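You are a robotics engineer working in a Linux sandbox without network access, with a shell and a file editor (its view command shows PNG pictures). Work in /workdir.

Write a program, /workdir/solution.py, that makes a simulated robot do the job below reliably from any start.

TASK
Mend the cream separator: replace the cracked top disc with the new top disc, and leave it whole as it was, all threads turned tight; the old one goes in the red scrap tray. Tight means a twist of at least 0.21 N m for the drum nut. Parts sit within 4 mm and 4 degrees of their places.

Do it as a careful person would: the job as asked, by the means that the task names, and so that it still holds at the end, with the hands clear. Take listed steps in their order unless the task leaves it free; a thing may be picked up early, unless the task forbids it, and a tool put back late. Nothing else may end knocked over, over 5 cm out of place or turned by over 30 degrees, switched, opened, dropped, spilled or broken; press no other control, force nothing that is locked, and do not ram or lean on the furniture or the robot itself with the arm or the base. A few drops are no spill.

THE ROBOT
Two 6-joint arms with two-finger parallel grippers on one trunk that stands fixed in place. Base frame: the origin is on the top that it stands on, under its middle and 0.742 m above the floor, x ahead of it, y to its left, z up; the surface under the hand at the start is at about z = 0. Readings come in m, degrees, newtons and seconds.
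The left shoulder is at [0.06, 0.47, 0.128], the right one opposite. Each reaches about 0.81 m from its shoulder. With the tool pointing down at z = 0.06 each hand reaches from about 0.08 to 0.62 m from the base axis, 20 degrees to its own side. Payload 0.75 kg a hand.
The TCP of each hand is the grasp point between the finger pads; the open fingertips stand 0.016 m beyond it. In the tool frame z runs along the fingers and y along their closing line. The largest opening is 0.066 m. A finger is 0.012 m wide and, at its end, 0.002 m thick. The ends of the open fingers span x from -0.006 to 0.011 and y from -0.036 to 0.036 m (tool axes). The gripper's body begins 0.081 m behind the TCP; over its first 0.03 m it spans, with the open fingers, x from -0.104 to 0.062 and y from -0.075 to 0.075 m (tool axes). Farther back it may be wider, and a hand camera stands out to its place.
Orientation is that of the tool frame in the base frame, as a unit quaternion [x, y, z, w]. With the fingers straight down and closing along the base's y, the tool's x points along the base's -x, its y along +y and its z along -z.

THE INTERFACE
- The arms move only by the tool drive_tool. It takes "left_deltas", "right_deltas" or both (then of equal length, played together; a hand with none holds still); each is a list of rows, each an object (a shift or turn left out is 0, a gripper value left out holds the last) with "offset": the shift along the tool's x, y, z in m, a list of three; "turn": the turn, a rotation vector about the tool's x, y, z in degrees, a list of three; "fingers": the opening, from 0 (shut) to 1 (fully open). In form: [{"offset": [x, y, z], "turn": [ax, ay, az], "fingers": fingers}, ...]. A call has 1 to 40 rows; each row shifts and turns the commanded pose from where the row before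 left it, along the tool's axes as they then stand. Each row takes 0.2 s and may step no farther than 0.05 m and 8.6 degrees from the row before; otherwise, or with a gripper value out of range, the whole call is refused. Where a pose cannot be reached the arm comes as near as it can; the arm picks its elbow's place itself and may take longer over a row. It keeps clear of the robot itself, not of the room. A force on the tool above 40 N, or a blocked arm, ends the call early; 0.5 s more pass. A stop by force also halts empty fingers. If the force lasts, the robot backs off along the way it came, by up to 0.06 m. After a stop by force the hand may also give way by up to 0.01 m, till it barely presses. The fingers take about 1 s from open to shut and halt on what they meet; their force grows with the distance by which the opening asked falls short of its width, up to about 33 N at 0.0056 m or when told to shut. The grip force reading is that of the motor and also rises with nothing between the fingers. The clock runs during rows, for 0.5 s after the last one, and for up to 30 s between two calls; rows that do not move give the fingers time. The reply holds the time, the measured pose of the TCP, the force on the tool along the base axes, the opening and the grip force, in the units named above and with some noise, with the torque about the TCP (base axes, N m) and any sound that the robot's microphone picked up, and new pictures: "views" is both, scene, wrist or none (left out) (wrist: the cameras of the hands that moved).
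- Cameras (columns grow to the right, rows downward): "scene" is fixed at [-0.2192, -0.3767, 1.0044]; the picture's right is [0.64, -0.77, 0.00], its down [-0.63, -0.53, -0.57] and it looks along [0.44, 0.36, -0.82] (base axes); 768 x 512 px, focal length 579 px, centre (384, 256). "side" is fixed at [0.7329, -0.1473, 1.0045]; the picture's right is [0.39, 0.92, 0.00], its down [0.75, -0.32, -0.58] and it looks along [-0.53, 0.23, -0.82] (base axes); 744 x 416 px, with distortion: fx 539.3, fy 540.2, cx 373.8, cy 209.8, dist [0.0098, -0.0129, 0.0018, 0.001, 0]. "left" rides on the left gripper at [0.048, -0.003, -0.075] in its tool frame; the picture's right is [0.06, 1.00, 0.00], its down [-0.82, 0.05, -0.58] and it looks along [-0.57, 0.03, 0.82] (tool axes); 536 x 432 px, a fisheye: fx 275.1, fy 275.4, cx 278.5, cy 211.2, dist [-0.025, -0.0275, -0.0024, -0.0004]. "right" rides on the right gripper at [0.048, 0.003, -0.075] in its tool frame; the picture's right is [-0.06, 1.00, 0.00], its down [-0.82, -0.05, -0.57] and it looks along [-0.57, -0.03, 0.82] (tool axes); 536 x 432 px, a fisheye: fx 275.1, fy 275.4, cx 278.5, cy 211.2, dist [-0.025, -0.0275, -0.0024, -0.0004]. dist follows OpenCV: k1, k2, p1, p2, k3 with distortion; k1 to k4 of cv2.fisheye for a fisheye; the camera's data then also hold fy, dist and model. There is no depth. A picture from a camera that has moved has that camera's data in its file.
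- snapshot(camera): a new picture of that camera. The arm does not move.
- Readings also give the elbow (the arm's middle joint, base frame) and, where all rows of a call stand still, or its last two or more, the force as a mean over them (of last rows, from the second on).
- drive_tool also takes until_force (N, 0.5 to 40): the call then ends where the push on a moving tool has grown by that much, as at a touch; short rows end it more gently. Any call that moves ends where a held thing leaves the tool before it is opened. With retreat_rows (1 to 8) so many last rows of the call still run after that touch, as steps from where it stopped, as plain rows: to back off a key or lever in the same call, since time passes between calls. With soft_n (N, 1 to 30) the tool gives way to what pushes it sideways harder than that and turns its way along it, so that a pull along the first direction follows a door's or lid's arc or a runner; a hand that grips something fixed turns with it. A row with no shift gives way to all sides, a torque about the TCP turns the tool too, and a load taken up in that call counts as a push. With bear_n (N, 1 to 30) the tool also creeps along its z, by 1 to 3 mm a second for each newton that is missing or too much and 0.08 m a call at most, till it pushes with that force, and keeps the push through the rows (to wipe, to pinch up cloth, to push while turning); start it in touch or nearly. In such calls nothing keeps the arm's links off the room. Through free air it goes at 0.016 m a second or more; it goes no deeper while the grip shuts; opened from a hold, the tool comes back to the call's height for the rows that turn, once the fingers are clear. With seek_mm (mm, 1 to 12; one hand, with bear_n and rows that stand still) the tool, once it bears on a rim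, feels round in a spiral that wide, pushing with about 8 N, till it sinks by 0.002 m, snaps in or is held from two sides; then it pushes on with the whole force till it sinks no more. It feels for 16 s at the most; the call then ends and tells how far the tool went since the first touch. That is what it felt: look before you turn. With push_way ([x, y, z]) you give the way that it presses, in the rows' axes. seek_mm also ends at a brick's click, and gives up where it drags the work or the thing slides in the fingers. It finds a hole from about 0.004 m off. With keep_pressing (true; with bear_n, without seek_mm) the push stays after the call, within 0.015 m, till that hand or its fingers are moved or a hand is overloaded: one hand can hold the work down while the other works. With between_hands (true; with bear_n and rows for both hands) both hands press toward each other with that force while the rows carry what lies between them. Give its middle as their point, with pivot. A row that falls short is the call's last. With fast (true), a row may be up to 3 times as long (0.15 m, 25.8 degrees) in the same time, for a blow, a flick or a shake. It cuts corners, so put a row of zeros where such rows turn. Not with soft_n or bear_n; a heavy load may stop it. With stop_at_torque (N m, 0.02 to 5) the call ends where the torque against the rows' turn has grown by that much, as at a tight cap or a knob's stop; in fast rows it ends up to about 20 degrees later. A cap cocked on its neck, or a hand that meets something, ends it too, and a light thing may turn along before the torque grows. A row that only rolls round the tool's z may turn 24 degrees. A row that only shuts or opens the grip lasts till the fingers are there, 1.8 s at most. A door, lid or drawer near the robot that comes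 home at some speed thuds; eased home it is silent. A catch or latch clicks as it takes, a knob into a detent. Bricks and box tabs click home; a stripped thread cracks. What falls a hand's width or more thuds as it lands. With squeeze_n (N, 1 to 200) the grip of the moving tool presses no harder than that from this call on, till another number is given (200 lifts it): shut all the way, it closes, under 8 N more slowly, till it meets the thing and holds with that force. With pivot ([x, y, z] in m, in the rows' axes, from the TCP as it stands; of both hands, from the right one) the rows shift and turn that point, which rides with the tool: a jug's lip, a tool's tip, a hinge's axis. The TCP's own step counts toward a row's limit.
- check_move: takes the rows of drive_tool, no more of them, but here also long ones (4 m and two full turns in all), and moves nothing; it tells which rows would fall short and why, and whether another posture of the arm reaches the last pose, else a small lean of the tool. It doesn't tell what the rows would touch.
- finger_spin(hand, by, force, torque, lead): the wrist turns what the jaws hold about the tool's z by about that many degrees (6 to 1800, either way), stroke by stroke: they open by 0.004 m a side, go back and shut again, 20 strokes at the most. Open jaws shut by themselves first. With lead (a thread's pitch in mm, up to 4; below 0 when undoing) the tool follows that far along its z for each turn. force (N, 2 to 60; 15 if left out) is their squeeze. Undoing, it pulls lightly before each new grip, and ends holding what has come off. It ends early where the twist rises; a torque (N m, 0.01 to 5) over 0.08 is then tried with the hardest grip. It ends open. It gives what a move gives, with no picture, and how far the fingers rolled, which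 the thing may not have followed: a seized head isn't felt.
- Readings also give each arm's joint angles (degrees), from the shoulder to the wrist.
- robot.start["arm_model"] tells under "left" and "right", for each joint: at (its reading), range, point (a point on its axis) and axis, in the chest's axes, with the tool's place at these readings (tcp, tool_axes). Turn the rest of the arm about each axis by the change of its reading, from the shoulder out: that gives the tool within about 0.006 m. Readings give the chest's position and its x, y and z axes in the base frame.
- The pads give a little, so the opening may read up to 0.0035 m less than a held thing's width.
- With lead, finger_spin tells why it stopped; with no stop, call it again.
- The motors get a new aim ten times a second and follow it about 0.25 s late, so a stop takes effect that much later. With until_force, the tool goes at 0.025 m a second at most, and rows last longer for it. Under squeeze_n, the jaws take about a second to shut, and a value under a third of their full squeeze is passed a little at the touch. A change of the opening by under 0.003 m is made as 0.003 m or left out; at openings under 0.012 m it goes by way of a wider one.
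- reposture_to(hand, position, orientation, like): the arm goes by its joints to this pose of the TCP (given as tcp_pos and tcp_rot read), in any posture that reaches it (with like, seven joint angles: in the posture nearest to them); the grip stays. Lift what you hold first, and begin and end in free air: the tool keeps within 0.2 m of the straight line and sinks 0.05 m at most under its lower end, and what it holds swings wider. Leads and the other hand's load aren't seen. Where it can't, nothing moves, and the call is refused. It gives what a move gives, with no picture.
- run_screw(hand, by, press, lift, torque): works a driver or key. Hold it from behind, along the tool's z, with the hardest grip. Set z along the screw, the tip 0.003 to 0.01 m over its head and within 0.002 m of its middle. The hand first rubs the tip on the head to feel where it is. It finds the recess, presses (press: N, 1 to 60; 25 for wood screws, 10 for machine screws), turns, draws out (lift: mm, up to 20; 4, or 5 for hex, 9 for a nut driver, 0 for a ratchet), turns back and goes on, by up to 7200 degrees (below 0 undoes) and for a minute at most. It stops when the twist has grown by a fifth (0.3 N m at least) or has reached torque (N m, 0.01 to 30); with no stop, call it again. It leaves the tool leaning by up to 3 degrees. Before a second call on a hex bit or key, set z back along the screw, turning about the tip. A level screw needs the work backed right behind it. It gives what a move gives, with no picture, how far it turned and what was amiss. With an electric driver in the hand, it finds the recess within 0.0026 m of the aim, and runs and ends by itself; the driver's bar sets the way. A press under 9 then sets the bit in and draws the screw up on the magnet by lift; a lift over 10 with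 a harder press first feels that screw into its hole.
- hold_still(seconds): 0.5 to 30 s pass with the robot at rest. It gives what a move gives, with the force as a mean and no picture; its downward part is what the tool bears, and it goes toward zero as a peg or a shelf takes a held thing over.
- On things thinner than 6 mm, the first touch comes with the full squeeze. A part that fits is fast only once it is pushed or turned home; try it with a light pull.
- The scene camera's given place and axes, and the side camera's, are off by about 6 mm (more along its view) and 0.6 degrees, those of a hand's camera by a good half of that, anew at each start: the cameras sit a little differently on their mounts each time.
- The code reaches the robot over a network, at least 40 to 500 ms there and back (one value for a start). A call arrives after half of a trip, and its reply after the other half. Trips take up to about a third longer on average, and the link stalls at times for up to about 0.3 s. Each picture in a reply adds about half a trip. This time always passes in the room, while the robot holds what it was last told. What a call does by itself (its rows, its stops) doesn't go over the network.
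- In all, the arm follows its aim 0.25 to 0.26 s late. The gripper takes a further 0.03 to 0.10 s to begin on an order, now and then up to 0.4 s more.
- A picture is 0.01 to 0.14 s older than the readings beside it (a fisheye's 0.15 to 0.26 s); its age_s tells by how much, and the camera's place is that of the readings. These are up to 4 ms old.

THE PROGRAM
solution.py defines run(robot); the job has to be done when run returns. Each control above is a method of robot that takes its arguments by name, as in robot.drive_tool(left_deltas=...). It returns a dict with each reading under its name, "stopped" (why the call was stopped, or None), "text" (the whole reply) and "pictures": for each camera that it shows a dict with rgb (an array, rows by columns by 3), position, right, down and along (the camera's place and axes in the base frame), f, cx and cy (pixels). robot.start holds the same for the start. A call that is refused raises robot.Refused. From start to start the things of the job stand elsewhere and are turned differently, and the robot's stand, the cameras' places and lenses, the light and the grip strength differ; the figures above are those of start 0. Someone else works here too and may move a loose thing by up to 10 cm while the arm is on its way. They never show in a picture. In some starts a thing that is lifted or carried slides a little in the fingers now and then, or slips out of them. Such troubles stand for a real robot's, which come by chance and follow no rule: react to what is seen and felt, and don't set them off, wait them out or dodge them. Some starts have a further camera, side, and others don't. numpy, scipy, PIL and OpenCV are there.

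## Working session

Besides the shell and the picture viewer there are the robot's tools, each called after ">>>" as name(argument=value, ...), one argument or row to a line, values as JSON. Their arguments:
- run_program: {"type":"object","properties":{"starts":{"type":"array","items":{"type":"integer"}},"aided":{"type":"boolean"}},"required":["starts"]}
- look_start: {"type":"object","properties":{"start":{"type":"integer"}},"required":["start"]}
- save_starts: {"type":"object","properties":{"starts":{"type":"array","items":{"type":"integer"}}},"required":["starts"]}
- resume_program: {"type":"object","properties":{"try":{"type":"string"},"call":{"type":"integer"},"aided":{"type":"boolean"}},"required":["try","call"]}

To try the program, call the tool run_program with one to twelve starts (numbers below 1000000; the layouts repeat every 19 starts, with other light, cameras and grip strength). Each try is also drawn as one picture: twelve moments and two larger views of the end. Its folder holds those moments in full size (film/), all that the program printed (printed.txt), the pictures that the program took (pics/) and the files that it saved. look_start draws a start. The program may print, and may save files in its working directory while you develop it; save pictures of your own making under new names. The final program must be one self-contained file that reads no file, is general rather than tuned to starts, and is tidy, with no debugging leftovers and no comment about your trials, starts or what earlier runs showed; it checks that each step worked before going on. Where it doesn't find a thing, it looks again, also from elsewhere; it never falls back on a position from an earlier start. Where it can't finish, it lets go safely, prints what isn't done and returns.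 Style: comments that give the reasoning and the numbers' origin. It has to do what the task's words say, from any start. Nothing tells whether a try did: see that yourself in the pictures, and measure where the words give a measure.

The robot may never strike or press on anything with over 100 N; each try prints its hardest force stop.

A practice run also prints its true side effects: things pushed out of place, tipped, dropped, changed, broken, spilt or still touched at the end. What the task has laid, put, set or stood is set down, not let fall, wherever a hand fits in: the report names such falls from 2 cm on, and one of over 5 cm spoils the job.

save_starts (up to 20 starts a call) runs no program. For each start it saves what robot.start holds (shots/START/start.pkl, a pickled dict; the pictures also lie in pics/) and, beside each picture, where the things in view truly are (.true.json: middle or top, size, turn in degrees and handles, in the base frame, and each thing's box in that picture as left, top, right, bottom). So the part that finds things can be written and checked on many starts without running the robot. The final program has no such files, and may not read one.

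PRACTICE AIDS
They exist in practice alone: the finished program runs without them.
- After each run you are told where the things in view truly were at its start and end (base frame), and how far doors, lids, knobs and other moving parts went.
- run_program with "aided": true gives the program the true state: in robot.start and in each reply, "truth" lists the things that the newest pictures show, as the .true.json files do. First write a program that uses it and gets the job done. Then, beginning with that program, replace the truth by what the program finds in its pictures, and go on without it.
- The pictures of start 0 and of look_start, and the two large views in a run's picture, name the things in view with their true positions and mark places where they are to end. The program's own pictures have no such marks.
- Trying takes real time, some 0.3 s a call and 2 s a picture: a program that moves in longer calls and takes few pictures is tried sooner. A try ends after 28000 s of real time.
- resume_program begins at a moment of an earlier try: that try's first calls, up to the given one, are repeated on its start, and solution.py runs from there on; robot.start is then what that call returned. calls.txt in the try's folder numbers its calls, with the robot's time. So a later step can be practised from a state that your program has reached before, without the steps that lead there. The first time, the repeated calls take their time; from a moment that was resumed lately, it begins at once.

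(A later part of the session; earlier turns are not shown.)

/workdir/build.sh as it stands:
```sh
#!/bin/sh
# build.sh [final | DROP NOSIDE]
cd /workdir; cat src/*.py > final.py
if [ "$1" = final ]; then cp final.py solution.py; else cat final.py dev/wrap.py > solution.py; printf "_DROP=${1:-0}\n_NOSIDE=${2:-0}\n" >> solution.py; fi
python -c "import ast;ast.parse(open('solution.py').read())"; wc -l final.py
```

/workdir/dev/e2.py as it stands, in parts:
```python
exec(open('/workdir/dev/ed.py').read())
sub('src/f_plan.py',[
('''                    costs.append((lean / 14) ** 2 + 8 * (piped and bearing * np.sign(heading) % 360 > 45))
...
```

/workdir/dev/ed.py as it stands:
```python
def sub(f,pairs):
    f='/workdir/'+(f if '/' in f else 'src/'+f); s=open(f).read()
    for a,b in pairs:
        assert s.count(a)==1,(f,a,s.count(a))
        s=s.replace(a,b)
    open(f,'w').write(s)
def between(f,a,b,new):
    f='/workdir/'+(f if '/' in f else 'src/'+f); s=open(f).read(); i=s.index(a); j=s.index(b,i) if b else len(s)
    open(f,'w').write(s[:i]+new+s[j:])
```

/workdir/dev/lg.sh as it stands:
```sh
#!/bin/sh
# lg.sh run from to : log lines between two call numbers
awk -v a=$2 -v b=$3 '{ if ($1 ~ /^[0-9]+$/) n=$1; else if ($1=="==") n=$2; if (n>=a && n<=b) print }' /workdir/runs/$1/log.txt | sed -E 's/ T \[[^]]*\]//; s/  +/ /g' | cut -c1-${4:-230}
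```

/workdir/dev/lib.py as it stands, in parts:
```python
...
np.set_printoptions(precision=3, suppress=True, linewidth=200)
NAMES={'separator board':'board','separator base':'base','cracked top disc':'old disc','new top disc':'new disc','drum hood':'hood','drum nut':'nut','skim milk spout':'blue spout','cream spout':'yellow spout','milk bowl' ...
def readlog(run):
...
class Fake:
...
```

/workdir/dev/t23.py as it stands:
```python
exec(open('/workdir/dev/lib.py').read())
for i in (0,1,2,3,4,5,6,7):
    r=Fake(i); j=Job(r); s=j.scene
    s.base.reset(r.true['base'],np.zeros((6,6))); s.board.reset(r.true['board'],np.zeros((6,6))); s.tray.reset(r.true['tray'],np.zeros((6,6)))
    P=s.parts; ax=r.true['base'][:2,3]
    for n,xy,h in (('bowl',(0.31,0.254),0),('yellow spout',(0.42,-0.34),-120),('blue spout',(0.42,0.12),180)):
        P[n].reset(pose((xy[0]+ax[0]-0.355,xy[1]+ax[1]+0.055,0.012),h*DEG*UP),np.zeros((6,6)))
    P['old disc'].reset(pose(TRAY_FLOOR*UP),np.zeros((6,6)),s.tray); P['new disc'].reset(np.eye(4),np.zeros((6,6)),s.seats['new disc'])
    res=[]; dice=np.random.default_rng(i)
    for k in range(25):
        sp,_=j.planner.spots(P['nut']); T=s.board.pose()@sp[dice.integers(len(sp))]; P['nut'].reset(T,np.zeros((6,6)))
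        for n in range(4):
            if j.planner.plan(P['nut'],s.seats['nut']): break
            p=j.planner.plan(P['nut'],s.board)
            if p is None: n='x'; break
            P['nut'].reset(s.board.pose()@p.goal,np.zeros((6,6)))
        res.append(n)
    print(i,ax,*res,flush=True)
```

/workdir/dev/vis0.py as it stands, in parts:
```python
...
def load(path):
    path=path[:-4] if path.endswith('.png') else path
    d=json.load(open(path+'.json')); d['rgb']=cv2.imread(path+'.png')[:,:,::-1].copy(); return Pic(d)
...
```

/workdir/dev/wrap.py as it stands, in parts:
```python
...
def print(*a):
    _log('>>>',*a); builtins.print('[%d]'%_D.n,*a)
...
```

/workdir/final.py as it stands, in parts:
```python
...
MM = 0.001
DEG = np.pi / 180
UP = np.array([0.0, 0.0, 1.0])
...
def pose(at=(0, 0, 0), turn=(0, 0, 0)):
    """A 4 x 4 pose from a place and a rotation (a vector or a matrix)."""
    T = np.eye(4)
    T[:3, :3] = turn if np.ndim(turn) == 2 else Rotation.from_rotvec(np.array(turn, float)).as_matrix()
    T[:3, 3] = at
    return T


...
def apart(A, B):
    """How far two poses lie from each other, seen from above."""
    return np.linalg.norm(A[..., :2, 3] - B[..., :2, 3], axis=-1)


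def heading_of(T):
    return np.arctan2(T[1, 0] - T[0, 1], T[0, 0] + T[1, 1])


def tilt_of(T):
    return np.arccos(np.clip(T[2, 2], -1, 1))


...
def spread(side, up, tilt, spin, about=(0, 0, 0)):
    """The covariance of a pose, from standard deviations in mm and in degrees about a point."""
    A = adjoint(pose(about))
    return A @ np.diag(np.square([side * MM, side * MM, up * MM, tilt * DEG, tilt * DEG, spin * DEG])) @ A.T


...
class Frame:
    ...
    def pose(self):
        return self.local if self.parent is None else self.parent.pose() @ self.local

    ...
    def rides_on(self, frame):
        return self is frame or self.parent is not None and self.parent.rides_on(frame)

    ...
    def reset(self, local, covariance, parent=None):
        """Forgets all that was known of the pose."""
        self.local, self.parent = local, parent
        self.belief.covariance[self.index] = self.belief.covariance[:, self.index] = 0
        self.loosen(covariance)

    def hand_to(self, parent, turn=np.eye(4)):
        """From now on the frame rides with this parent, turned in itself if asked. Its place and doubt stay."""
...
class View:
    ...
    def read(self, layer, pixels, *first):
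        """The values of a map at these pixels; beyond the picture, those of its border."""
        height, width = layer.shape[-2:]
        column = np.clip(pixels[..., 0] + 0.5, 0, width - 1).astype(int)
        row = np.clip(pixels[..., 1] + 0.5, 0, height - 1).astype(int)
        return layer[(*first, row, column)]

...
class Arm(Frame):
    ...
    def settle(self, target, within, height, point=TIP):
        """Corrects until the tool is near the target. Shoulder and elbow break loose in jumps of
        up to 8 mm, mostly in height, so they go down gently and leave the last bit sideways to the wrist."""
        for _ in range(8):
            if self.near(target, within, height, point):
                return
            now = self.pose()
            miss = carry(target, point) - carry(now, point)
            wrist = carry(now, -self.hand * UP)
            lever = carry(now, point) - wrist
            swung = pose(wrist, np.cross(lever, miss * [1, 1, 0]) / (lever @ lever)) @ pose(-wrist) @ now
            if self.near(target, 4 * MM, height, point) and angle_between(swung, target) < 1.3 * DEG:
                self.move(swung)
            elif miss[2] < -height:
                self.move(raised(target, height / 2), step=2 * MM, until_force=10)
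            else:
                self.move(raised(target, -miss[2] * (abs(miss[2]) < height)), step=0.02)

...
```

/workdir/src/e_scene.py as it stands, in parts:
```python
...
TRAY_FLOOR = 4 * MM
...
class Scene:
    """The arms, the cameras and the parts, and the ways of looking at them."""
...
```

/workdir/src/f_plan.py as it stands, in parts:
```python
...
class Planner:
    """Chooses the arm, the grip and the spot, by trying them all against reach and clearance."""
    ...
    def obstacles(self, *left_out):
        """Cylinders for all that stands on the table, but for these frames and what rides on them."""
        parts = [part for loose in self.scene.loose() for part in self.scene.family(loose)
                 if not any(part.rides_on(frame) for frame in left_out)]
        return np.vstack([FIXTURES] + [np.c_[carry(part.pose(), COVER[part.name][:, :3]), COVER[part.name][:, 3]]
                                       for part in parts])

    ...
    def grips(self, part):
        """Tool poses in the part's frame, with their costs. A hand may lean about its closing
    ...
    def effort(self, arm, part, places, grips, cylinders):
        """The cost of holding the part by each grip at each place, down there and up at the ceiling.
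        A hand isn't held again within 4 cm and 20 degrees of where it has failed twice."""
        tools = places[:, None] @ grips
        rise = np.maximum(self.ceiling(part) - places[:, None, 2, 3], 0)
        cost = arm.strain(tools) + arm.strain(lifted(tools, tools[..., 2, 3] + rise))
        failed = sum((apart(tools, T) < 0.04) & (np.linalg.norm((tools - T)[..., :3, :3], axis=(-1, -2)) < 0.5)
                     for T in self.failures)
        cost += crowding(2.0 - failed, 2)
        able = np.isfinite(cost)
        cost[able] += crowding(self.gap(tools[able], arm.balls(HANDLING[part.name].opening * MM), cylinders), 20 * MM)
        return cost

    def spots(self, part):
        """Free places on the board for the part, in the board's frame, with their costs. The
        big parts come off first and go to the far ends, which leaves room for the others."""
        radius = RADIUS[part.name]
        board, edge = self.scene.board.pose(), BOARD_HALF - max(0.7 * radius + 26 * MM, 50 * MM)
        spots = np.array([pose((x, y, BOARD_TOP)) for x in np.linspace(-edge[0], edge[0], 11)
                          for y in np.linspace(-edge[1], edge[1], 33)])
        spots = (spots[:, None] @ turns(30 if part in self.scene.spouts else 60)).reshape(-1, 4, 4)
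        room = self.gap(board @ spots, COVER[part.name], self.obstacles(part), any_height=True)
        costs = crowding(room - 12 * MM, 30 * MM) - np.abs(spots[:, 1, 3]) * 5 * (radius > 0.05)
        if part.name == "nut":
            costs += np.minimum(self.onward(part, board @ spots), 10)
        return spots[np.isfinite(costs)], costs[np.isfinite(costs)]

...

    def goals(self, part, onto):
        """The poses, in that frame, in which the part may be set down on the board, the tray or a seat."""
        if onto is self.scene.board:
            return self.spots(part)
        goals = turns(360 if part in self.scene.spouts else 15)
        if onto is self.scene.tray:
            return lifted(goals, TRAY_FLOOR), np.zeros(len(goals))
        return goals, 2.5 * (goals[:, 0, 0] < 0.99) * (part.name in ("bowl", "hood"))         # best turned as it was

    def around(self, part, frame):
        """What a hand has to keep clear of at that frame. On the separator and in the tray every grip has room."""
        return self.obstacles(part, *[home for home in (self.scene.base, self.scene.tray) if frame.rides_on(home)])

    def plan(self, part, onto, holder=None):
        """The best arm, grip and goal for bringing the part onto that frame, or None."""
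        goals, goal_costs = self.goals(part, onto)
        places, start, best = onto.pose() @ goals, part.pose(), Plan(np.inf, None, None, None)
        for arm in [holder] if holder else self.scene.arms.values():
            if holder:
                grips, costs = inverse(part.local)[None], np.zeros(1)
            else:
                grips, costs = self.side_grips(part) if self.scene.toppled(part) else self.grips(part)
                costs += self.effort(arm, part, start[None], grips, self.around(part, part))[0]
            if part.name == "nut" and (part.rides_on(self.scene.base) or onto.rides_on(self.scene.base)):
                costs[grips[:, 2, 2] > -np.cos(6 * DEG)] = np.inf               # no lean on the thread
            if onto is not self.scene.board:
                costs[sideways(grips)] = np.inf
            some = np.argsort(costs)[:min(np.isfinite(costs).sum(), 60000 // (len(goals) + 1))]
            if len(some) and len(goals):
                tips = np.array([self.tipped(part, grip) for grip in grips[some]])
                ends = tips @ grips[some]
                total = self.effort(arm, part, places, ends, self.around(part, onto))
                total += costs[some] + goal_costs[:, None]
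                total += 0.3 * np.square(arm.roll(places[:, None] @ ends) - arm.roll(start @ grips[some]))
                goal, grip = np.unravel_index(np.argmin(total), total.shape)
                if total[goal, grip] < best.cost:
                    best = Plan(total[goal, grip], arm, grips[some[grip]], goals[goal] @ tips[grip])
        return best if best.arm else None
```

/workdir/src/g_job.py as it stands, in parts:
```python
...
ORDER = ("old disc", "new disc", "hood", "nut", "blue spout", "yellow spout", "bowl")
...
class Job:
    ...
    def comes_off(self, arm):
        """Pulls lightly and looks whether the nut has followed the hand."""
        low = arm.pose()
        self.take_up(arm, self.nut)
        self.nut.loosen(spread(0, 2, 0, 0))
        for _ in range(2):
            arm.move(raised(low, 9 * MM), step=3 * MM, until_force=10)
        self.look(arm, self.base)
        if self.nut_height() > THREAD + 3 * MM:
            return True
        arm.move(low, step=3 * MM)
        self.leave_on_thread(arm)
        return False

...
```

```bash
cd /workdir; export OMP_NUM_THREADS=1 OPENBLAS_NUM_THREADS=1; cat > dev/t24.py <<'E'
exec(open('/workdir/dev/lib.py').read())
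Z=np.zeros((6,6))
for name in sys.argv[1:]:
  for i in (0,2,3):
    r=Fake(i); j=Job(r); s=j.scene
    s.base.reset(r.true['base'],Z); s.board.reset(r.true['board'],Z); s.tray.reset(r.true['tray'],Z)
    P=s.parts; ax=r.true['base'][:2,3]; k=ORDER.index(name)
    for n,xy,h in (('bowl',(0.31,0.254),0),('yellow spout',(0.42,-0.34),-120),('blue spout',(0.42,0.12),180),('nut',(0.35,-0.22),0),('hood',(0.43,-0.19),0)):
        if ORDER.index(n)>=k: P[n].reset(pose((xy[0]+ax[0]-0.355,xy[1]+ax[1]+0.055,0.012),h*DEG*UP),Z)
    P['old disc'].reset(pose(TRAY_FLOOR*UP),Z,s.tray); P['new disc'].reset(np.eye(4),Z,s.seats['new disc'])
    res=[]; dice=np.random.default_rng(i); part=P[name]; part.reset(pose((0.3,0.3,0.012)),Z)
    for k in range(20):
        sp,_=j.planner.spots(part); T=s.board.pose()@sp[dice.integers(len(sp))]@pose(turn=dice.uniform(-.26,.26)*UP); part.reset(T,Z)
        for n in range(4):
            if j.planner.plan(part,s.seats[name]): break
            p=j.planner.plan(part,s.board)
            if p is None: n='x'; break
            part.reset(s.board.pose()@p.goal,Z)
        res.append(n)
    print(name,i,ax,*res,flush=True)
E
(timeout 560 python dev/t24.py "blue spout" "new disc" hood > /tmp/a.txt 2>&1 &); timeout 560 python dev/t24.py "yellow spout" bowl; sleep 20; cat /tmp/a.txt
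```

```text
yellow spout 0 [ 0.305 -0.005] 0 0 0 0 0 0 0 0 0 0 0 0 0 0 0 0 0 0 0 0
yellow spout 2 [ 0.355 -0.055] 0 0 0 0 0 3 0 3 0 0 0 0 0 0 0 0 0 0 0 0
yellow spout 3 [0.355 0.045] 0 0 0 0 0 0 0 0 0 0 0 0 0 0 0 0 0 0 0 0
bowl 0 [ 0.305 -0.005] 0 0 0 0 0 0 0 0 0 0 0 0 0 0 0 0 0 0 0 0
bowl 2 [ 0.355 -0.055] 0 0 0 0 0 0 0 0 0 0 0 0 0 0 0 0 0 0 0 0
bowl 3 [0.355 0.045] 0 0 0 0 0 0 0 0 0 0 0 0 0 0 0 0 0 0 0 0
blue spout 0 [ 0.305 -0.005] 0 0 0 0 0 0 0 0 0 0 0 0 0 0 0 0 0 0 0 0
blue spout 2 [ 0.355 -0.055] 0 0 0 0 0 0 0 0 0 0 0 0 0 0 3 0 0 0 0 0
blue spout 3 [0.355 0.045] 0 0 0 0 0 0 0 0 0 0 0 0 0 0 0 0 0 0 0 0
new disc 0 [ 0.305 -0.005] 0 0 0 0 0 0 0 0 0 x 0 0 0 0 0 0 0 0 0 0
new disc 2 [ 0.355 -0.055] 0 0 0 0 0 0 0 0 0 0 0 0 0 0 0 0 0 0 0 0
new disc 3 [0.355 0.045] 0 0 0 0 0 0 0 0 0 0 0 0 0 0 0 0 0 0 0 0
hood 0 [ 0.305 -0.005] 0 0 0 0 0 0 0 0 0 0 0 0 0 0 0 0 0 0 0 0
hood 2 [ 0.355 -0.055] 0 0 0 0 0 0 0 0 0 0 0 0 0 0 0 0 0 0 0 0
hood 3 [0.355 0.045] 0 0 0 0 0 0 0 0 0 0 0 0 0 0 0 0 0 0 0 0
```

```bash
cd /workdir; export OMP_NUM_THREADS=1 OPENBLAS_NUM_THREADS=1; python - <<'E'
exec(open('/workdir/dev/ed.py').read())
between('f_plan.py','''        if part.name == "nut":
            costs += np.min''','    def goals(self','''        spots, costs = spots[np.isfinite(costs)], costs[np.isfinite(costs)]
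        return spots, costs + 10 * self.stranded(part, board @ spots)

    def stranded(self, part, places):
        """For each place, whether none of the best grips for the part's seat could take it from there with some ease."""
        seat, (grips, costs), least = self.scene.seats[part.name], self.grips(part), np.inf
        for arm in self.scene.arms.values():
            seated = costs + self.effort(arm, part, seat.pose()[None], grips, self.around(part, seat))[0]
            best = np.argsort(seated)[:12]
            least = np.minimum(least, self.effort(arm, part, places, grips[best], self.obstacles(part)) + seated[best])
        return least.min(1) > np.minimum(least.min(initial=np.inf), 99) + 6

''')
sub('f_plan.py',[('''            if part.name == "nut" and (part.rides_on(self.scene.base) or onto.rides_on(self.scene.base)):
                costs[grips[:, 2, 2] > -np.cos(6 * DEG)] = np.inf               # no lean on the thread
''',''),('''        able = np.isfinite(cost)
''','''        if part.name == "nut":          # no lean on the thread
            cost[np.outer(apart(places, self.scene.base.pose()) < 5 * MM, grips[:, 2, 2] > -np.cos(6 * DEG))] = np.inf
        able = np.isfinite(cost)
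'''),('''        return least.min(1) > np.minimum(least.min(initial=np.inf), 99) + 6
''','''        return least.min(1) > 10
''')])
E
(timeout 560 python dev/t23.py > /tmp/a.txt 2>&1 &); sed -i 's/for i in (0,2,3)/for i in (2,3)/' dev/t24.py; timeout 560 python dev/t24.py "yellow spout" "blue spout" ; sleep 5; cat /tmp/a.txt
```

```text
yellow spout 2 [ 0.355 -0.055] 0 0 0 0 0 3 0 3 0 0 0 0 0 0 0 0 0 0 0 0
yellow spout 3 [0.355 0.045] 0 0 0 0 0 0 0 0 0 0 0 0 0 0 0 0 0 0 0 0
blue spout 2 [ 0.355 -0.055] 0 0 0 0 0 0 0 0 0 0 0 0 0 0 1 0 0 0 0 0
blue spout 3 [0.355 0.045] 0 0 0 0 0 0 0 0 0 0 0 0 0 0 0 0 0 0 0 0
0 [ 0.305 -0.005] 0 1 0 0 0 0 1 0 0 0 0 x 0 0 0 0 0 0 1 x 0 0 0 0 0
1 [ 0.305 -0.005] 0 0 0 1 0 0 0 x 0 0 0 1 0 0 0 0 1 1 1 0 0 0 0 0 0
```

```bash
cd /workdir; export OMP_NUM_THREADS=1 OPENBLAS_NUM_THREADS=1; cat > /tmp/t.py <<'E'
src=open('/workdir/dev/t24.py').read().replace("for i in (2,3)","for i in (2,)").replace("range(20)","range(8)").replace("range(4)","range(2)").replace("            part.reset(s.board.pose()@p.goal","""            t=time.process_time(); sp2,c2=j.planner.spots(part); print('   ',T[:2,3],p.arm.side,'%.1f'%p.cost,(s.board.pose()@p.goal)[:2,3],'hd %.0f'%(heading_of(p.goal)/DEG),'lean %.0f'%(180-tilt_of(p.grip)/DEG),j.planner.stranded(part,(s.board.pose()@p.goal)[None]),len(sp2),(~j.planner.stranded(part,s.board.pose()@sp2)).sum(),np.unique((s.board.pose()@sp2)[~j.planner.stranded(part,s.board.pose()@sp2),:2,3].round(2),axis=0).tolist()[:12],time.process_time()-t)\n            part.reset(s.board.pose()@p.goal""")
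exec(src)
E
timeout 500 python /tmp/t.py "yellow spout"; cat /tmp/a.txt
```

```text
    [0.391 0.1  ] left 17.2 [0.409 0.1  ] hd 60 lean 28 [ True] 351 252 [[0.27, -0.19], [0.28, -0.19], [0.34, -0.21], [0.36, -0.21], [0.37, -0.23], [0.37, -0.21], [0.39, -0.25], [0.39, -0.23], [0.39, -0.21], [0.41, -0.36], [0.41, -0.35], [0.41, -0.31]] 0.35861699499999977
    [0.391 0.1  ] left 11.3 [0.427 0.119] hd 60 lean 3 [ True] 351 252 [[0.27, -0.19], [0.28, -0.19], [0.34, -0.21], [0.36, -0.21], [0.37, -0.23], [0.37, -0.21], [0.39, -0.25], [0.39, -0.23], [0.39, -0.21], [0.41, -0.36], [0.41, -0.35], [0.41, -0.31]] 0.35024952900000006
    [0.427 0.119] left 13.7 [0.427 0.119] hd 60 lean 8 [ True] 351 252 [[0.27, -0.19], [0.28, -0.19], [0.34, -0.21], [0.36, -0.21], [0.37, -0.23], [0.37, -0.21], [0.39, -0.25], [0.39, -0.23], [0.39, -0.21], [0.41, -0.36], [0.41, -0.35], [0.41, -0.31]] 0.34815637799999966
    [0.427 0.119] left 11.1 [0.427 0.119] hd 60 lean 3 [ True] 351 252 [[0.27, -0.19], [0.28, -0.19], [0.34, -0.21], [0.36, -0.21], [0.37, -0.23], [0.37, -0.21], [0.39, -0.25], [0.39, -0.23], [0.39, -0.21], [0.41, -0.36], [0.41, -0.35], [0.41, -0.31]] 0.3427957140000002
yellow spout 2 [ 0.355 -0.055] 0 0 0 0 0 1 0 1
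0 [ 0.305 -0.005] 0 1 0 0 0 0 1 0 0 0 0 x 0 0 0 0 0 0 1 x 0 0 0 0 0
1 [ 0.305 -0.005] 0 0 0 1 0 0 0 x 0 0 0 1 0 0 0 0 1 1 1 0 0 0 0 0 0
2 [ 0.355 -0.055] 1 1 0 0 1 1 0 0 0 1 1 1 1 0 0 0 1 1 0 0 0 0 1 1 0
```

```bash
cd /workdir; head -c 1500 dev/t8.py; echo; echo ------; head -c 1200 dev/t9b.py; cat /tmp/a.txt
```

```text
exec(open('/workdir/dev/lib.py').read())
for i in map(int,sys.argv[1:]):
    r=Fake(abs(i))
    if i<0: r.start['pictures'].pop('side')
    s=Scene(r); t=time.time(); out=[]
    for n in ('base','tray','new disc'):
        p=s.parts[n]; vs=s.fixed_views(); ok=s.find(p,vs,s.standing)
        w=''
        if ok:
            sv=s.belief.save()
            for v in vs:
                f=Fit(v,s.bodies(p)).search(); w+=' %.2f/w%.2f'%(f.match(),getattr(f,'weakest',0)); s.belief.restore(sv)
        if n=='base': s.see_board(); s.moved()
        out.append('%s %s %s%s'%(n[:4],int(ok),((p.pose()[:3,3]-r.true[n][:3,3])/MM).round(0) if ok else '',w))
    print(i,'%.0fs'%(time.time()-t),' | '.join(out),flush=True)

------
exec(open('/workdir/dev/lib.py').read())
ims=[]
for i in map(int,sys.argv[1:]):
    r=Fake(i); s=Scene(r); pl=Planner(s); P=s.parts; t=time.time()
    for n in ('base','board','tray','new disc'): P[n].reset(r.true[n],spread(1,1,1,1))
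    if r.T['new disc']['tilt']: P['new disc'].local=P['new disc'].local@pose(turn=(0,0,-r.T['new disc']['yaw']*DEG))@pose((0.004,0,0),(0,-16*DEG,0))
    steps=[(n,s.board) for n in ('bowl','yellow spout','blue spout','nut','hood')]+[('old disc',s.tray),('new disc',s.seats['old disc'])]+[(n,s.seats[n]) for n in ('hood','nut','blue spout','yellow spout','bowl')]
    im=np.full((300,480,3),255,np.uint8); px=lambda p:(int(240-p[1]*450),int(280-p[0]*450)); out=[]
    c=r.true['board'][:3,3]; cv2.rectangle(im,px(c+[.16,.38,0]),px(c-[.16,.38,0]),(150,150,150))
    for k,(n,onto) in enumerate(steps):
        res=pl.plan(P[n],onto)
        if res is None: out.append(n+' NONE'); break
        cost,arm,g,goal=res; T0=P[n].pose()@g; P[n].reset(goal,spread(1,1,1,1),onto); T1=P[n].pose()@g
        if onto is s.board: P[n].hand_to(None)
        out.append('%s %s %.1f L%.0f r%.0f>%.0f'%(n[:4],arm.side[0],cost,np.degrees(np.arccos(-T0[2,2])),arm.roll(T0)/DEG,arm.roll(T0 [ 0.305 -0.005] 0 1 0 0 0 0 1 0 0 0 0 x 0 0 0 0 0 0 1 x 0 0 0 0 0
1 [ 0.305 -0.005] 0 0 0 1 0 0 0 x 0 0 0 1 0 0 0 0 1 1 1 0 0 0 0 0 0
2 [ 0.355 -0.055] 1 1 0 0 1 1 0 0 0 1 1 1 1 0 0 0 1 1 0 0 0 0 1 1 0
3 [0.355 0.045] 0 1 0 1 0 0 1 1 0 0 1 x 1 1 0 0 1 1 1 0 1 1 1 1 0
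```

```bash
cd /workdir; export OMP_NUM_THREADS=1 OPENBLAS_NUM_THREADS=1; pkill -f t23.py; cat > dev/t25.py <<'E'
exec(open('/workdir/dev/lib.py').read())
st=Planner.stranded
def sim(i):
    r=Fake(i); s=Scene(r); pl=Planner(s); P=s.parts; out=[]
    for n in ('base','board','tray','new disc'): P[n].reset(r.true[n],spread(1,1,1,1))
    if r.T['new disc']['tilt']: P['new disc'].local=P['new disc'].local@pose(turn=(0,0,-r.T['new disc']['yaw']*DEG))@pose((0.004,0,0),(0,-16*DEG,0))
    for n,onto in [(n,s.board) for n in ('bowl','yellow spout','blue spout','nut','hood')]+[('old disc',s.tray),('new disc',s.seats['old disc'])]+[(n,s.seats[n]) for n in ('hood','nut','blue spout','yellow spout','bowl')]:
        res=pl.plan(P[n],onto)
        if res is None: out.append(n+' NONE'); break
        P[n].reset(res.goal,spread(1,1,1,1),onto)
        if onto is s.board: P[n].hand_to(None)
        out.append('%s %s %.1f %s'%(n[:4],res.arm.side[0],res.cost,(P[n].pose()[:2,3]/MM).round(0)))
    return out
for i in map(int,sys.argv[1:]):
    t=time.process_time(); Planner.stranded=lambda s,p,pl:np.zeros(len(pl),bool); a=sim(i); t1=time.process_time(); Planner.stranded=st; b=sim(i)
    print(i,'%.0f %.0f'%(t1-t,time.process_time()-t1),[(x,y) for x,y in zip(a,b) if x!=y] or 'same',flush=True)
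E
(timeout 560 python dev/t25.py 0 1 2 3 4 5 6 7 8 > /tmp/a.txt 2>&1 &); timeout 560 python dev/t25.py 9 10 11 12 13 14 15 16 17 18; cat /tmp/a.txt
```

```text
9 5 5 same
10 3 4 same
11 5 5 same
12 4 6 same
13 5 5 same
14 5 5 same
15 4 4 same
16 5 6 same
17 5 5 same
18 3 4 same
0 6 7 same
1 5 6 same
2 4 5 same
3 5 5 same
4 5 6 same
5 4 4 same
6 4 5 same
7 5 5 same
8 4 6 same
```

```bash
cd /workdir; ./build.sh 3 0.4; rm -rf src_033; cp -r src src_033
```

```text
1823 final.py
```

>>> run_program(
  starts=[600006,600007,600013,600014,600015,600016,600017,600018],
  aided=true,
)

```text
start 600006: the program ran to its end; ended at 1230 s after 653 calls; force stops 0; side effects: none; picture: runs/033_start600006/film.png
truly, at the start (base frame, m): new top disc middle [0.202, -0.218, 0.029], turned -153.0 degrees; skim milk spout middle [0.346, -0.03, 0.102], turned 110.0 degrees; cream spout middle [0.346, -0.079, 0.139], turned -110.0 degrees; milk bowl middle [0.355, -0.055, 0.193], turned -90.0 degrees; scrap top [0.27, -0.35, 0.016], turned -90.0 degrees; red scrap tray middle [0.27, -0.35, 0.026], turned -90.0 degrees; separator base middle [0.355, -0.055, 0.084], turned -90.0 degrees; separator board middle [0.355, -0.055, 0.006], turned -90.0 degrees
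truly, at the end (base frame, m): new top disc middle [0.354, -0.054, 0.119], turned -151.0 degrees; skim milk spout middle [0.345, -0.03, 0.102], turned 110.0 degrees; cream spout middle [0.344, -0.079, 0.139], turned -111.0 degrees; milk bowl middle [0.354, -0.056, 0.193], turned -91.0 degrees; cracked top disc middle [0.271, -0.351, 0.033], turned -120.0 degrees; scrap top [0.27, -0.35, 0.016], turned -90.0 degrees; red scrap tray middle [0.27, -0.35, 0.026], turned -90.0 degrees
NO SIDE
[352] DROP nut on its side from 14 mm
[355] Looking again, since the nut has slipped out of the fingers.
[360] LOCATE nut 2 20 [ 259. -189.   28.] tilt 90 true ([0.263, -0.194, 0.026], 90, 0)
[391] LOCATE nut 2 4 [137. 345.  15.] tilt 20 true ([0.246, -0.132, 0.018], 0, 0)
[393] Looking again, since no hand could get at the nut.
[395] LOCATE nut 1 10 [ 243. -130.   18.] tilt 0 true ([0.246, -0.132, 0.018], 0, 0)
[653] The separator is mended.
calls 653 clock 1230.0 real 2210 cpu 207

start 600007: the program ran to its end; ended at 1361 s after 661 calls; force stops 0; side effects: none; picture: runs/033_start600007/film.png
truly, at the start (base frame, m): new top disc middle [0.214, -0.145, 0.029], turned 161.0 degrees; skim milk spout middle [0.346, -0.031, 0.102], turned 110.0 degrees; cream spout middle [0.346, -0.079, 0.139], turned -110.0 degrees; milk bowl middle [0.355, -0.055, 0.193], turned -90.0 degrees; scrap top [0.27, -0.35, 0.016], turned -90.0 degrees; red scrap tray middle [0.27, -0.35, 0.026], turned -90.0 degrees; separator base middle [0.355, -0.055, 0.084], turned -90.0 degrees; separator board middle [0.355, -0.055, 0.006], turned -90.0 degrees
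truly, at the end (base frame, m): skim milk spout middle [0.345, -0.03, 0.102], turned 110.0 degrees; cream spout middle [0.344, -0.08, 0.139], turned -111.0 degrees; milk bowl middle [0.353, -0.057, 0.193], turned -91.0 degrees; cracked top disc middle [0.274, -0.349, 0.033], turned -122.0 degrees; scrap top [0.27, -0.35, 0.016], turned -90.0 degrees; red scrap tray middle [0.27, -0.35, 0.026], turned -90.0 degrees
[372] DROP nut on its side from 14 mm
[375] Looking again, since the nut has slipped out of the fingers.
[381] LOCATE nut 3 0 [ 278. -201.  188.] tilt 90 true ([0.301, -0.191, 0.018], 0, 0)
[386] LOCATE nut 2 20 [ 299. -193.   18.] tilt 0 true ([0.301, -0.191, 0.018], 0, 0)
[553] The blue spout is held up 13 mm above its place.
[559] The blue spout is held up 18 mm above its place.
[661] The separator is mended.
calls 661 clock 1361.0 real 2425 cpu 231

start 600013: the program ran to its end; ended at 1065 s after 622 calls; force stops 0; side effects: none; picture: runs/033_start600013/film.png
truly, at the start (base frame, m): new top disc middle [0.228, -0.093, 0.029], turned -164.0 degrees; skim milk spout middle [0.346, 0.069, 0.102], turned 110.0 degrees; cream spout middle [0.346, 0.021, 0.139], turned -110.0 degrees; milk bowl middle [0.355, 0.045, 0.193], turned -90.0 degrees; scrap top [0.27, -0.25, 0.016], turned -90.0 degrees; red scrap tray middle [0.27, -0.25, 0.026], turned -90.0 degrees; separator leaflet middle [0.63, 0.321, 0.133], turned -91.0 degrees
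truly, at the end (base frame, m): new top disc middle [0.355, 0.045, 0.119], turned -150.0 degrees; skim milk spout middle [0.346, 0.071, 0.102], turned 109.0 degrees; cream spout middle [0.346, 0.022, 0.139], turned -110.0 degrees; milk bowl middle [0.354, 0.045, 0.193], turned -89.0 degrees; cracked top disc middle [0.271, -0.249, 0.033], turned -125.0 degrees; scrap top [0.27, -0.25, 0.016], turned -90.0 degrees; red scrap tray middle [0.27, -0.25, 0.026], turned -90.0 degrees; separator leaflet middle [0.63, 0.321, 0.133], turned -91.0 degrees
NO SIDE
[331] no tumble for nut
[622] The separator is mended.
calls 622 clock 1064.7 real 1939 cpu 132

start 600014: the program ran to its end; ended at 1200 s after 712 calls; force stops 0; side effects: none; picture: runs/033_start600014/film.png
truly, at the start (base frame, m): new top disc middle [0.25, -0.122, 0.029], turned 87.0 degrees; skim milk spout middle [0.346, 0.069, 0.102], turned 110.0 degrees; cream spout middle [0.346, 0.021, 0.139], turned -110.0 degrees; milk bowl middle [0.355, 0.045, 0.193], turned -90.0 degrees; scrap top [0.27, -0.25, 0.016], turned -90.0 degrees; red scrap tray middle [0.27, -0.25, 0.026], turned -90.0 degrees; separator leaflet middle [0.634, 0.274, 0.133], turned -90.0 degrees
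truly, at the end (base frame, m): skim milk spout middle [0.348, 0.07, 0.102], turned 110.0 degrees; cream spout middle [0.347, 0.02, 0.139], turned -110.0 degrees; milk bowl middle [0.356, 0.043, 0.193], turned -91.0 degrees; cracked top disc middle [0.264, -0.254, 0.033], turned -93.0 degrees; scrap top [0.27, -0.25, 0.016], turned -90.0 degrees; red scrap tray middle [0.27, -0.25, 0.026], turned -90.0 degrees; separator leaflet middle [0.634, 0.274, 0.133], turned -90.0 degrees
[296] Looking again, since the right hand doesn't get to its place.
[367] The new disc is held up 31 mm above its place.
[371] The new disc is held up 31 mm above its place.
[376] The new disc is held up 22 mm above its place.
[440] no tumble for nut
[712] The separator is mended.
calls 712 clock 1200.2 real 2170 cpu 182

start 600015: the program ran to its end; ended at 1281 s after 641 calls; force stops 0; side effects: none; picture: runs/033_start600015/film.png
truly, at the start (base frame, m): new top disc middle [0.206, -0.109, 0.029], turned 54.0 degrees; skim milk spout middle [0.346, -0.031, 0.102], turned 110.0 degrees; cream spout middle [0.346, -0.079, 0.139], turned -110.0 degrees; milk bowl middle [0.355, -0.055, 0.193], turned -90.0 degrees; scrap top [0.27, -0.35, 0.016], turned -90.0 degrees; red scrap tray middle [0.27, -0.35, 0.026], turned -90.0 degrees; separator base middle [0.355, -0.055, 0.084], turned -90.0 degrees; separator board middle [0.355, -0.055, 0.006], turned -90.0 degrees
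truly, at the end (base frame, m): drum hood middle [0.354, -0.055, 0.123], turned -91.0 degrees; skim milk spout middle [0.345, -0.03, 0.102], turned 110.0 degrees; cream spout middle [0.345, -0.079, 0.139], turned -110.0 degrees; milk bowl middle [0.354, -0.054, 0.193], turned -91.0 degrees; drum nut middle [0.353, -0.054, 0.15], turned 87.0 degrees; cracked top disc middle [0.272, -0.35, 0.033], turned -125.0 degrees; scrap top [0.27, -0.35, 0.016], turned -90.0 degrees; red scrap tray middle [0.27, -0.35, 0.026], turned -90.0 degrees
[361] DROP nut on its side from 14 mm
[364] Looking again, since the nut has slipped out of the fingers.
[370] LOCATE nut 3 0 [ 262. -205.  190.] tilt 90 true ([0.238, -0.212, 0.018], 180, 0)
[375] LOCATE nut 2 18 [ 242. -214.   18.] tilt 0 true ([0.238, -0.212, 0.018], 180, 0)
[641] The separator is mended.
calls 641 clock 1280.7 real 2360 cpu 238

start 600016: the program ran to its end; ended at 1126 s after 691 calls; force stops 0; side effects: none; picture: runs/033_start600016/film.png
truly, at the start (base frame, m): new top disc middle [0.232, -0.192, 0.029], turned -169.0 degrees; skim milk spout middle [0.346, -0.03, 0.102], turned 110.0 degrees; cream spout middle [0.346, -0.079, 0.139], turned -110.0 degrees; milk bowl middle [0.355, -0.055, 0.193], turned -90.0 degrees; scrap top [0.27, -0.35, 0.016], turned -90.0 degrees; red scrap tray middle [0.27, -0.35, 0.026], turned -90.0 degrees; separator base middle [0.355, -0.055, 0.084], turned -90.0 degrees
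truly, at the end (base frame, m): new top disc middle [0.354, -0.051, 0.119], turned -175.0 degrees; drum hood middle [0.353, -0.052, 0.123], turned -73.0 degrees; skim milk spout middle [0.345, -0.027, 0.102], turned 110.0 degrees; cream spout middle [0.345, -0.075, 0.139], turned -110.0 degrees; milk bowl middle [0.354, -0.051, 0.193], turned -90.0 degrees; drum nut middle [0.353, -0.051, 0.15], turned -11.0 degrees; cracked top disc middle [0.272, -0.35, 0.033], turned -125.0 degrees; scrap top [0.27, -0.35, 0.016], turned -90.0 degrees; red scrap tray middle [0.27, -0.35, 0.026], turned -90.0 degrees
NO SIDE
[384] DROP nut on its side from 14 mm
[387] Looking again, since the nut has slipped out of the fingers.
[392] LOCATE nut 2 15 [ 385. -226.   27.] tilt 116 true ([0.258, -0.128, 0.018], 0, 0)
[412] Looking again, since things have been moved on the way.
[691] The separator is mended.
calls 691 clock 1126.1 real 2069 cpu 179

start 600017: the program ran to its end; ended at 1018 s after 655 calls; force stops 0; side effects: none; picture: runs/033_start600017/film.png
truly, at the start (base frame, m): new top disc middle [0.204, -0.11, 0.029], turned 123.0 degrees; skim milk spout middle [0.346, 0.069, 0.102], turned 110.0 degrees; cream spout middle [0.346, 0.021, 0.139], turned -110.0 degrees; milk bowl middle [0.355, 0.045, 0.193], turned -90.0 degrees; scrap top [0.27, -0.25, 0.016], turned -90.0 degrees; red scrap tray middle [0.27, -0.25, 0.026], turned -90.0 degrees; separator leaflet middle [0.625, 0.265, 0.133], turned -90.0 degrees
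truly, at the end (base frame, m): new top disc middle [0.354, 0.045, 0.119], turned 143.0 degrees; skim milk spout middle [0.346, 0.069, 0.102], turned 110.0 degrees; cream spout middle [0.346, 0.021, 0.139], turned -110.0 degrees; milk bowl middle [0.355, 0.045, 0.193], turned -89.0 degrees; cracked top disc middle [0.271, -0.248, 0.033], turned -123.0 degrees; scrap top [0.27, -0.25, 0.016], turned -90.0 degrees; red scrap tray middle [0.27, -0.25, 0.026], turned -90.0 degrees; separator leaflet middle [0.625, 0.265, 0.133], turned -90.0 degrees
NO SIDE
[300] The new disc is held up 20 mm above its place.
[304] The new disc is held up 21 mm above its place.
[310] The new disc is held up 20 mm above its place.
[392] no tumble for nut
[520] Looking again, since the grip on the nut reads 36.7 mm.
[655] The separator is mended.
calls 655 clock 1018.0 real 1916 cpu 134

start 600018: the program ran to its end; ended at 1022 s after 635 calls; force stops 0; side effects: none; picture: runs/033_start600018/film.png
truly, at the start (base frame, m): new top disc middle [0.253, -0.141, 0.029], turned 93.0 degrees; skim milk spout middle [0.346, 0.069, 0.102], turned 110.0 degrees; cream spout middle [0.346, 0.021, 0.139], turned -110.0 degrees; milk bowl middle [0.355, 0.045, 0.193], turned -90.0 degrees; scrap top [0.27, -0.25, 0.016], turned -90.0 degrees; red scrap tray middle [0.27, -0.25, 0.026], turned -90.0 degrees
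truly, at the end (base frame, m): new top disc middle [0.356, 0.045, 0.119], turned 71.0 degrees; skim milk spout middle [0.347, 0.069, 0.102], turned 110.0 degrees; cream spout middle [0.348, 0.02, 0.139], turned -110.0 degrees; milk bowl middle [0.356, 0.044, 0.193], turned -89.0 degrees; cracked top disc middle [0.272, -0.249, 0.033], turned -122.0 degrees; scrap top [0.27, -0.25, 0.016], turned -90.0 degrees; red scrap tray middle [0.27, -0.25, 0.026], turned -90.0 degrees; separator leaflet middle [0.627, 0.26, 0.133], turned -90.0 degrees
NO SIDE
[378] no tumble for nut
[635] The separator is mended.
calls 635 clock 1022.2 real 1905 cpu 161
```

```bash
cd /workdir; cat > dev/basepath.py <<'E'
import sys,pickle,re,numpy as np
for run in sys.argv[1:]:
    L=[]
    with open(run+'/log.pkl','rb') as f:
        while True:
            try: k,a,rep=pickle.load(f); L.append([t for t in rep.get('truth',[]) if t['name']=='separator base' and 'centre' in t])
            except EOFError: break
    steps=[(int(m[1]),m[2]) for m in re.finditer(r'== (\d+) ((?:put|pick|stroke|tighten|grip_nut|comes_off|set_on_thread|let_go|lift).*)',open(run+'/log.txt').read())]
    last=None; out=[]
    for n,t in enumerate(L):
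        if t:
            c=np.round(np.array(t[0]['centre'][:2])*1000)
            if last is None: first=c
            elif (c!=last).any() or t[0]['yaw']!=yaw: out.append('%d:%s %s%+d'%(n,[s for k,s in steps if k<n][-1].strip().replace('right','r').replace('left','l'),(c-first).astype(int),t[0]['yaw']+90))
            last=c; yaw=t[0]['yaw']
    print(run[5:],' | '.join(out[-14:]))
E
python dev/basepath.py runs/033_start600016 runs/033_start600007 runs/033_start600015; sh dev/lg.sh 033_start600017 506 521 190 | grep -v "PIPE\|sight"
```

```text
033_start600016 468:stroke r [-2  4]-4
033_start600007 417:lift r nut board [-1  0]+0 | 419:stroke r [-1  1]+0 | 461:stroke r [-1  0]+0
033_start600015 395:lift r nut board [-1  0]+0 | 415:lift r nut board [0 0]+0 | 417:stroke r [-1  1]-1 | 452:stroke r [-1  2]-1 | 461:stroke r [-1  1]-1 | 504:tighten r [-2  1]-1 | 513:tighten r [-1  1]-1 | 516:tighten r [-2  1]-1
 506 794s l 4 d [0 0 0] [0. 0. 1.5] -> [355.4 50.1 162.1] F [0.4, -2.2, 0.4] op 28.4 32.3 j -157.6 
 507 796s l 4 d [0 0 0] [0. 0. 1.5] -> [355.5 50.1 162.1] F [0.6, -2.3, 0.7] op 28.4 32.8 j -158.9 
 508 797s l 4 d [0 0 0] [0. 0. 1.5] -> [355.5 50.1 162.1] F [0.6, -1.9, -0.3] op 28.4 33.0 j -160.4 
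 509 799s l 4 d [0 0 0] [0. 0. 1.5] -> [355.5 50.2 162.1] F [1.1, -0.4, 0.0] op 28.4 33.1 j -161.9 
 510 800s l 4 d [0 0 0] [0. 0. 1.5] -> [355.5 50.2 162.1] F [0.8, -0.6, 0.1] op 28.4 32.6 j -163.6 
 511 801s l 4 d [0 0 0] [0. 0. 1.5] -> [355.5 50.2 162.1] F [0.9, -1.0, -0.6] op 28.4 33.2 j -164.8 
 512 803s l 4 d [0 0 0] [0. 0. 1.5] -> [355.5 50.2 162.1] F [0.5, -1.0, -0.2] op 28.4 33.5 j -166.5 
 513 804s l 4 d [0 0 0] [0. 0. 1.5] -> [355.6 50.3 162.1] F [0.7, -1.0, 0.6] op 28.4 33.4 j -168.0 
 514 805s l 4 d [0 0 0] [0. 0. 1.5] -> [355.6 50.3 162.1] F [0.5, -1.2, -0.6] op 28.4 33.3 j -169.6 
 515 807s l 4 d [0 0 0] [0. 0. 1.5] -> [355.6 50.3 162.1] F [0.1, -0.8, 0.4] op 28.4 33.0 j -170.8 
 TWIST 0.09840532418376713
 == 515 grip_nut left 
 516 808s l 2 d [0 0 0] [0 0 0] 0.6969696969696969 -> [356.2 50.6 162.3] F [0.3, 0.9, -0.6] op 46.4 0.0 j -171.1 
 517 812s l 17 d [0. 0. 0.] [ 0. 0. -321.] -> [355.4 50.4 162.1] F [0.4, 0.5, 0.1] op 46.4 0.1 j 149.2 
 == 517 align left nut 
 518 813s l 2 d [ 1. -0. 0.1] [ 0.2 0.8 -1.5] -> [355.9 48.9 161.3] F [1.9, -3.3, 1.1] op 46.4 0.1 j 151.0 
 see hand True 81/0.77/n452/z1.3 base [354.7 43.2 12.2] tilt 0.1 yaw 0.0 [err [-0. -2. 0.] tilt 0 yaw -90.0] 
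 nut [354.6 43.4 143.9] tilt 0.1 yaw 0.0 [err [-0. -2. -0.] tilt 0 yaw -102.0]
 miss [-0. 0.3 2.4] 0.4 deg True
 == 519 shut left nut
 520 815s l 2 d [0 0 0] [0 0 0] 0.0 -> [355.9 49. 159. ] F [3.5, -4.2, 3.2] op 36.7 32.7 j 151.0 
>>> Looking again, since the grip on the nut reads 36.7 mm.
 == 520 take_stock
 521 816s l 2 d [0 0 0] [0 0 0] 0.6969696969696969 -> [355.6 50. 159.2] F [-2.5, 3.7, -1.3] op 45.9 0.0 j 151.0 
 == 521 go_home left
 == 521 travel left 
```

```bash
cd /workdir; awk '{ if ($1 ~ /^[0-9]+$/) n=$1; else if ($1=="==") {n=$2; s=$3" "$4" "$5}; if ($1=="see" && $2=="hand" && / base \[/) {match($0,/base \[[^]]*\]/); print n, substr($0,RSTART,RLENGTH)} }' runs/033_start600016/log.txt | awk 'NR%4==0' | tr -s ' ' | tr '\n' ';' | cut -c1-2600; echo; grep "== .* \(fetch\|make_room\|unscrew\|screw_down\|tighten\|set_on_thread\)" runs/033_start600016/log.txt | tr -s ' ' | tr '\n' ';'
```

```text
26 base [355.6 -52.6 12.1];52 base [357.6 -52.2 12.1];63 base [358.3 -52.1 12.1];86 base [358.9 -54.6 12.1];113 base [358.9 -53.2 12.1];126 base [359.1 -53.5 12.1];149 base [359.1 -53.2 12.1];166 base [359.1 -53. 12.1];180 base [359.6 -53.2 12.1];197 base [359.6 -53.3 12.1];210 base [360.7 -53.6 12.1];233 base [360.6 -53.7 12. ];254 base [361. -53.6 12.1];265 base [360.9 -53.6 12.1];317 base [361.5 -53.4 11.9];352 base [361.4 -53.5 11.9];410 base [360.9 -54.6 11.8];447 base [361.8 -54.4 12. ];467 base [362.3 -54.5 12. ];482 base [360. -51.5 12. ];499 base [359.6 -50.7 12. ];516 base [359.7 -50.3 12. ];554 base [359.7 -50.4 12. ];586 base [358.6 -50.4 12.1];603 base [358.5 -50.4 12.1];633 base [358.7 -50.3 12.1];667 base [359.1 -50.2 12.1];682 base [358.9 -50.2 12.1];

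 == 13 fetch bowl board; == 43 fetch yellow spout board; == 73 fetch blue spout board; == 106 unscrew; == 205 fetch nut board; == 220 fetch hood board; == 251 fetch old disc tray; == 285 fetch new disc ; == 319 fetch hood ; == 362 screw_down; == 362 set_on_thread; == 394 fetch nut board; == 394 make_room nut; == 394 fetch yellow spout board; == 429 screw_down; == 429 set_on_thread; == 429 fetch nut ; == 519 tighten right; == 538 tighten right; == 559 tighten right; == 567 fetch blue spout ; == 605 fetch yellow spout ; == 651 fetch bowl ;
```

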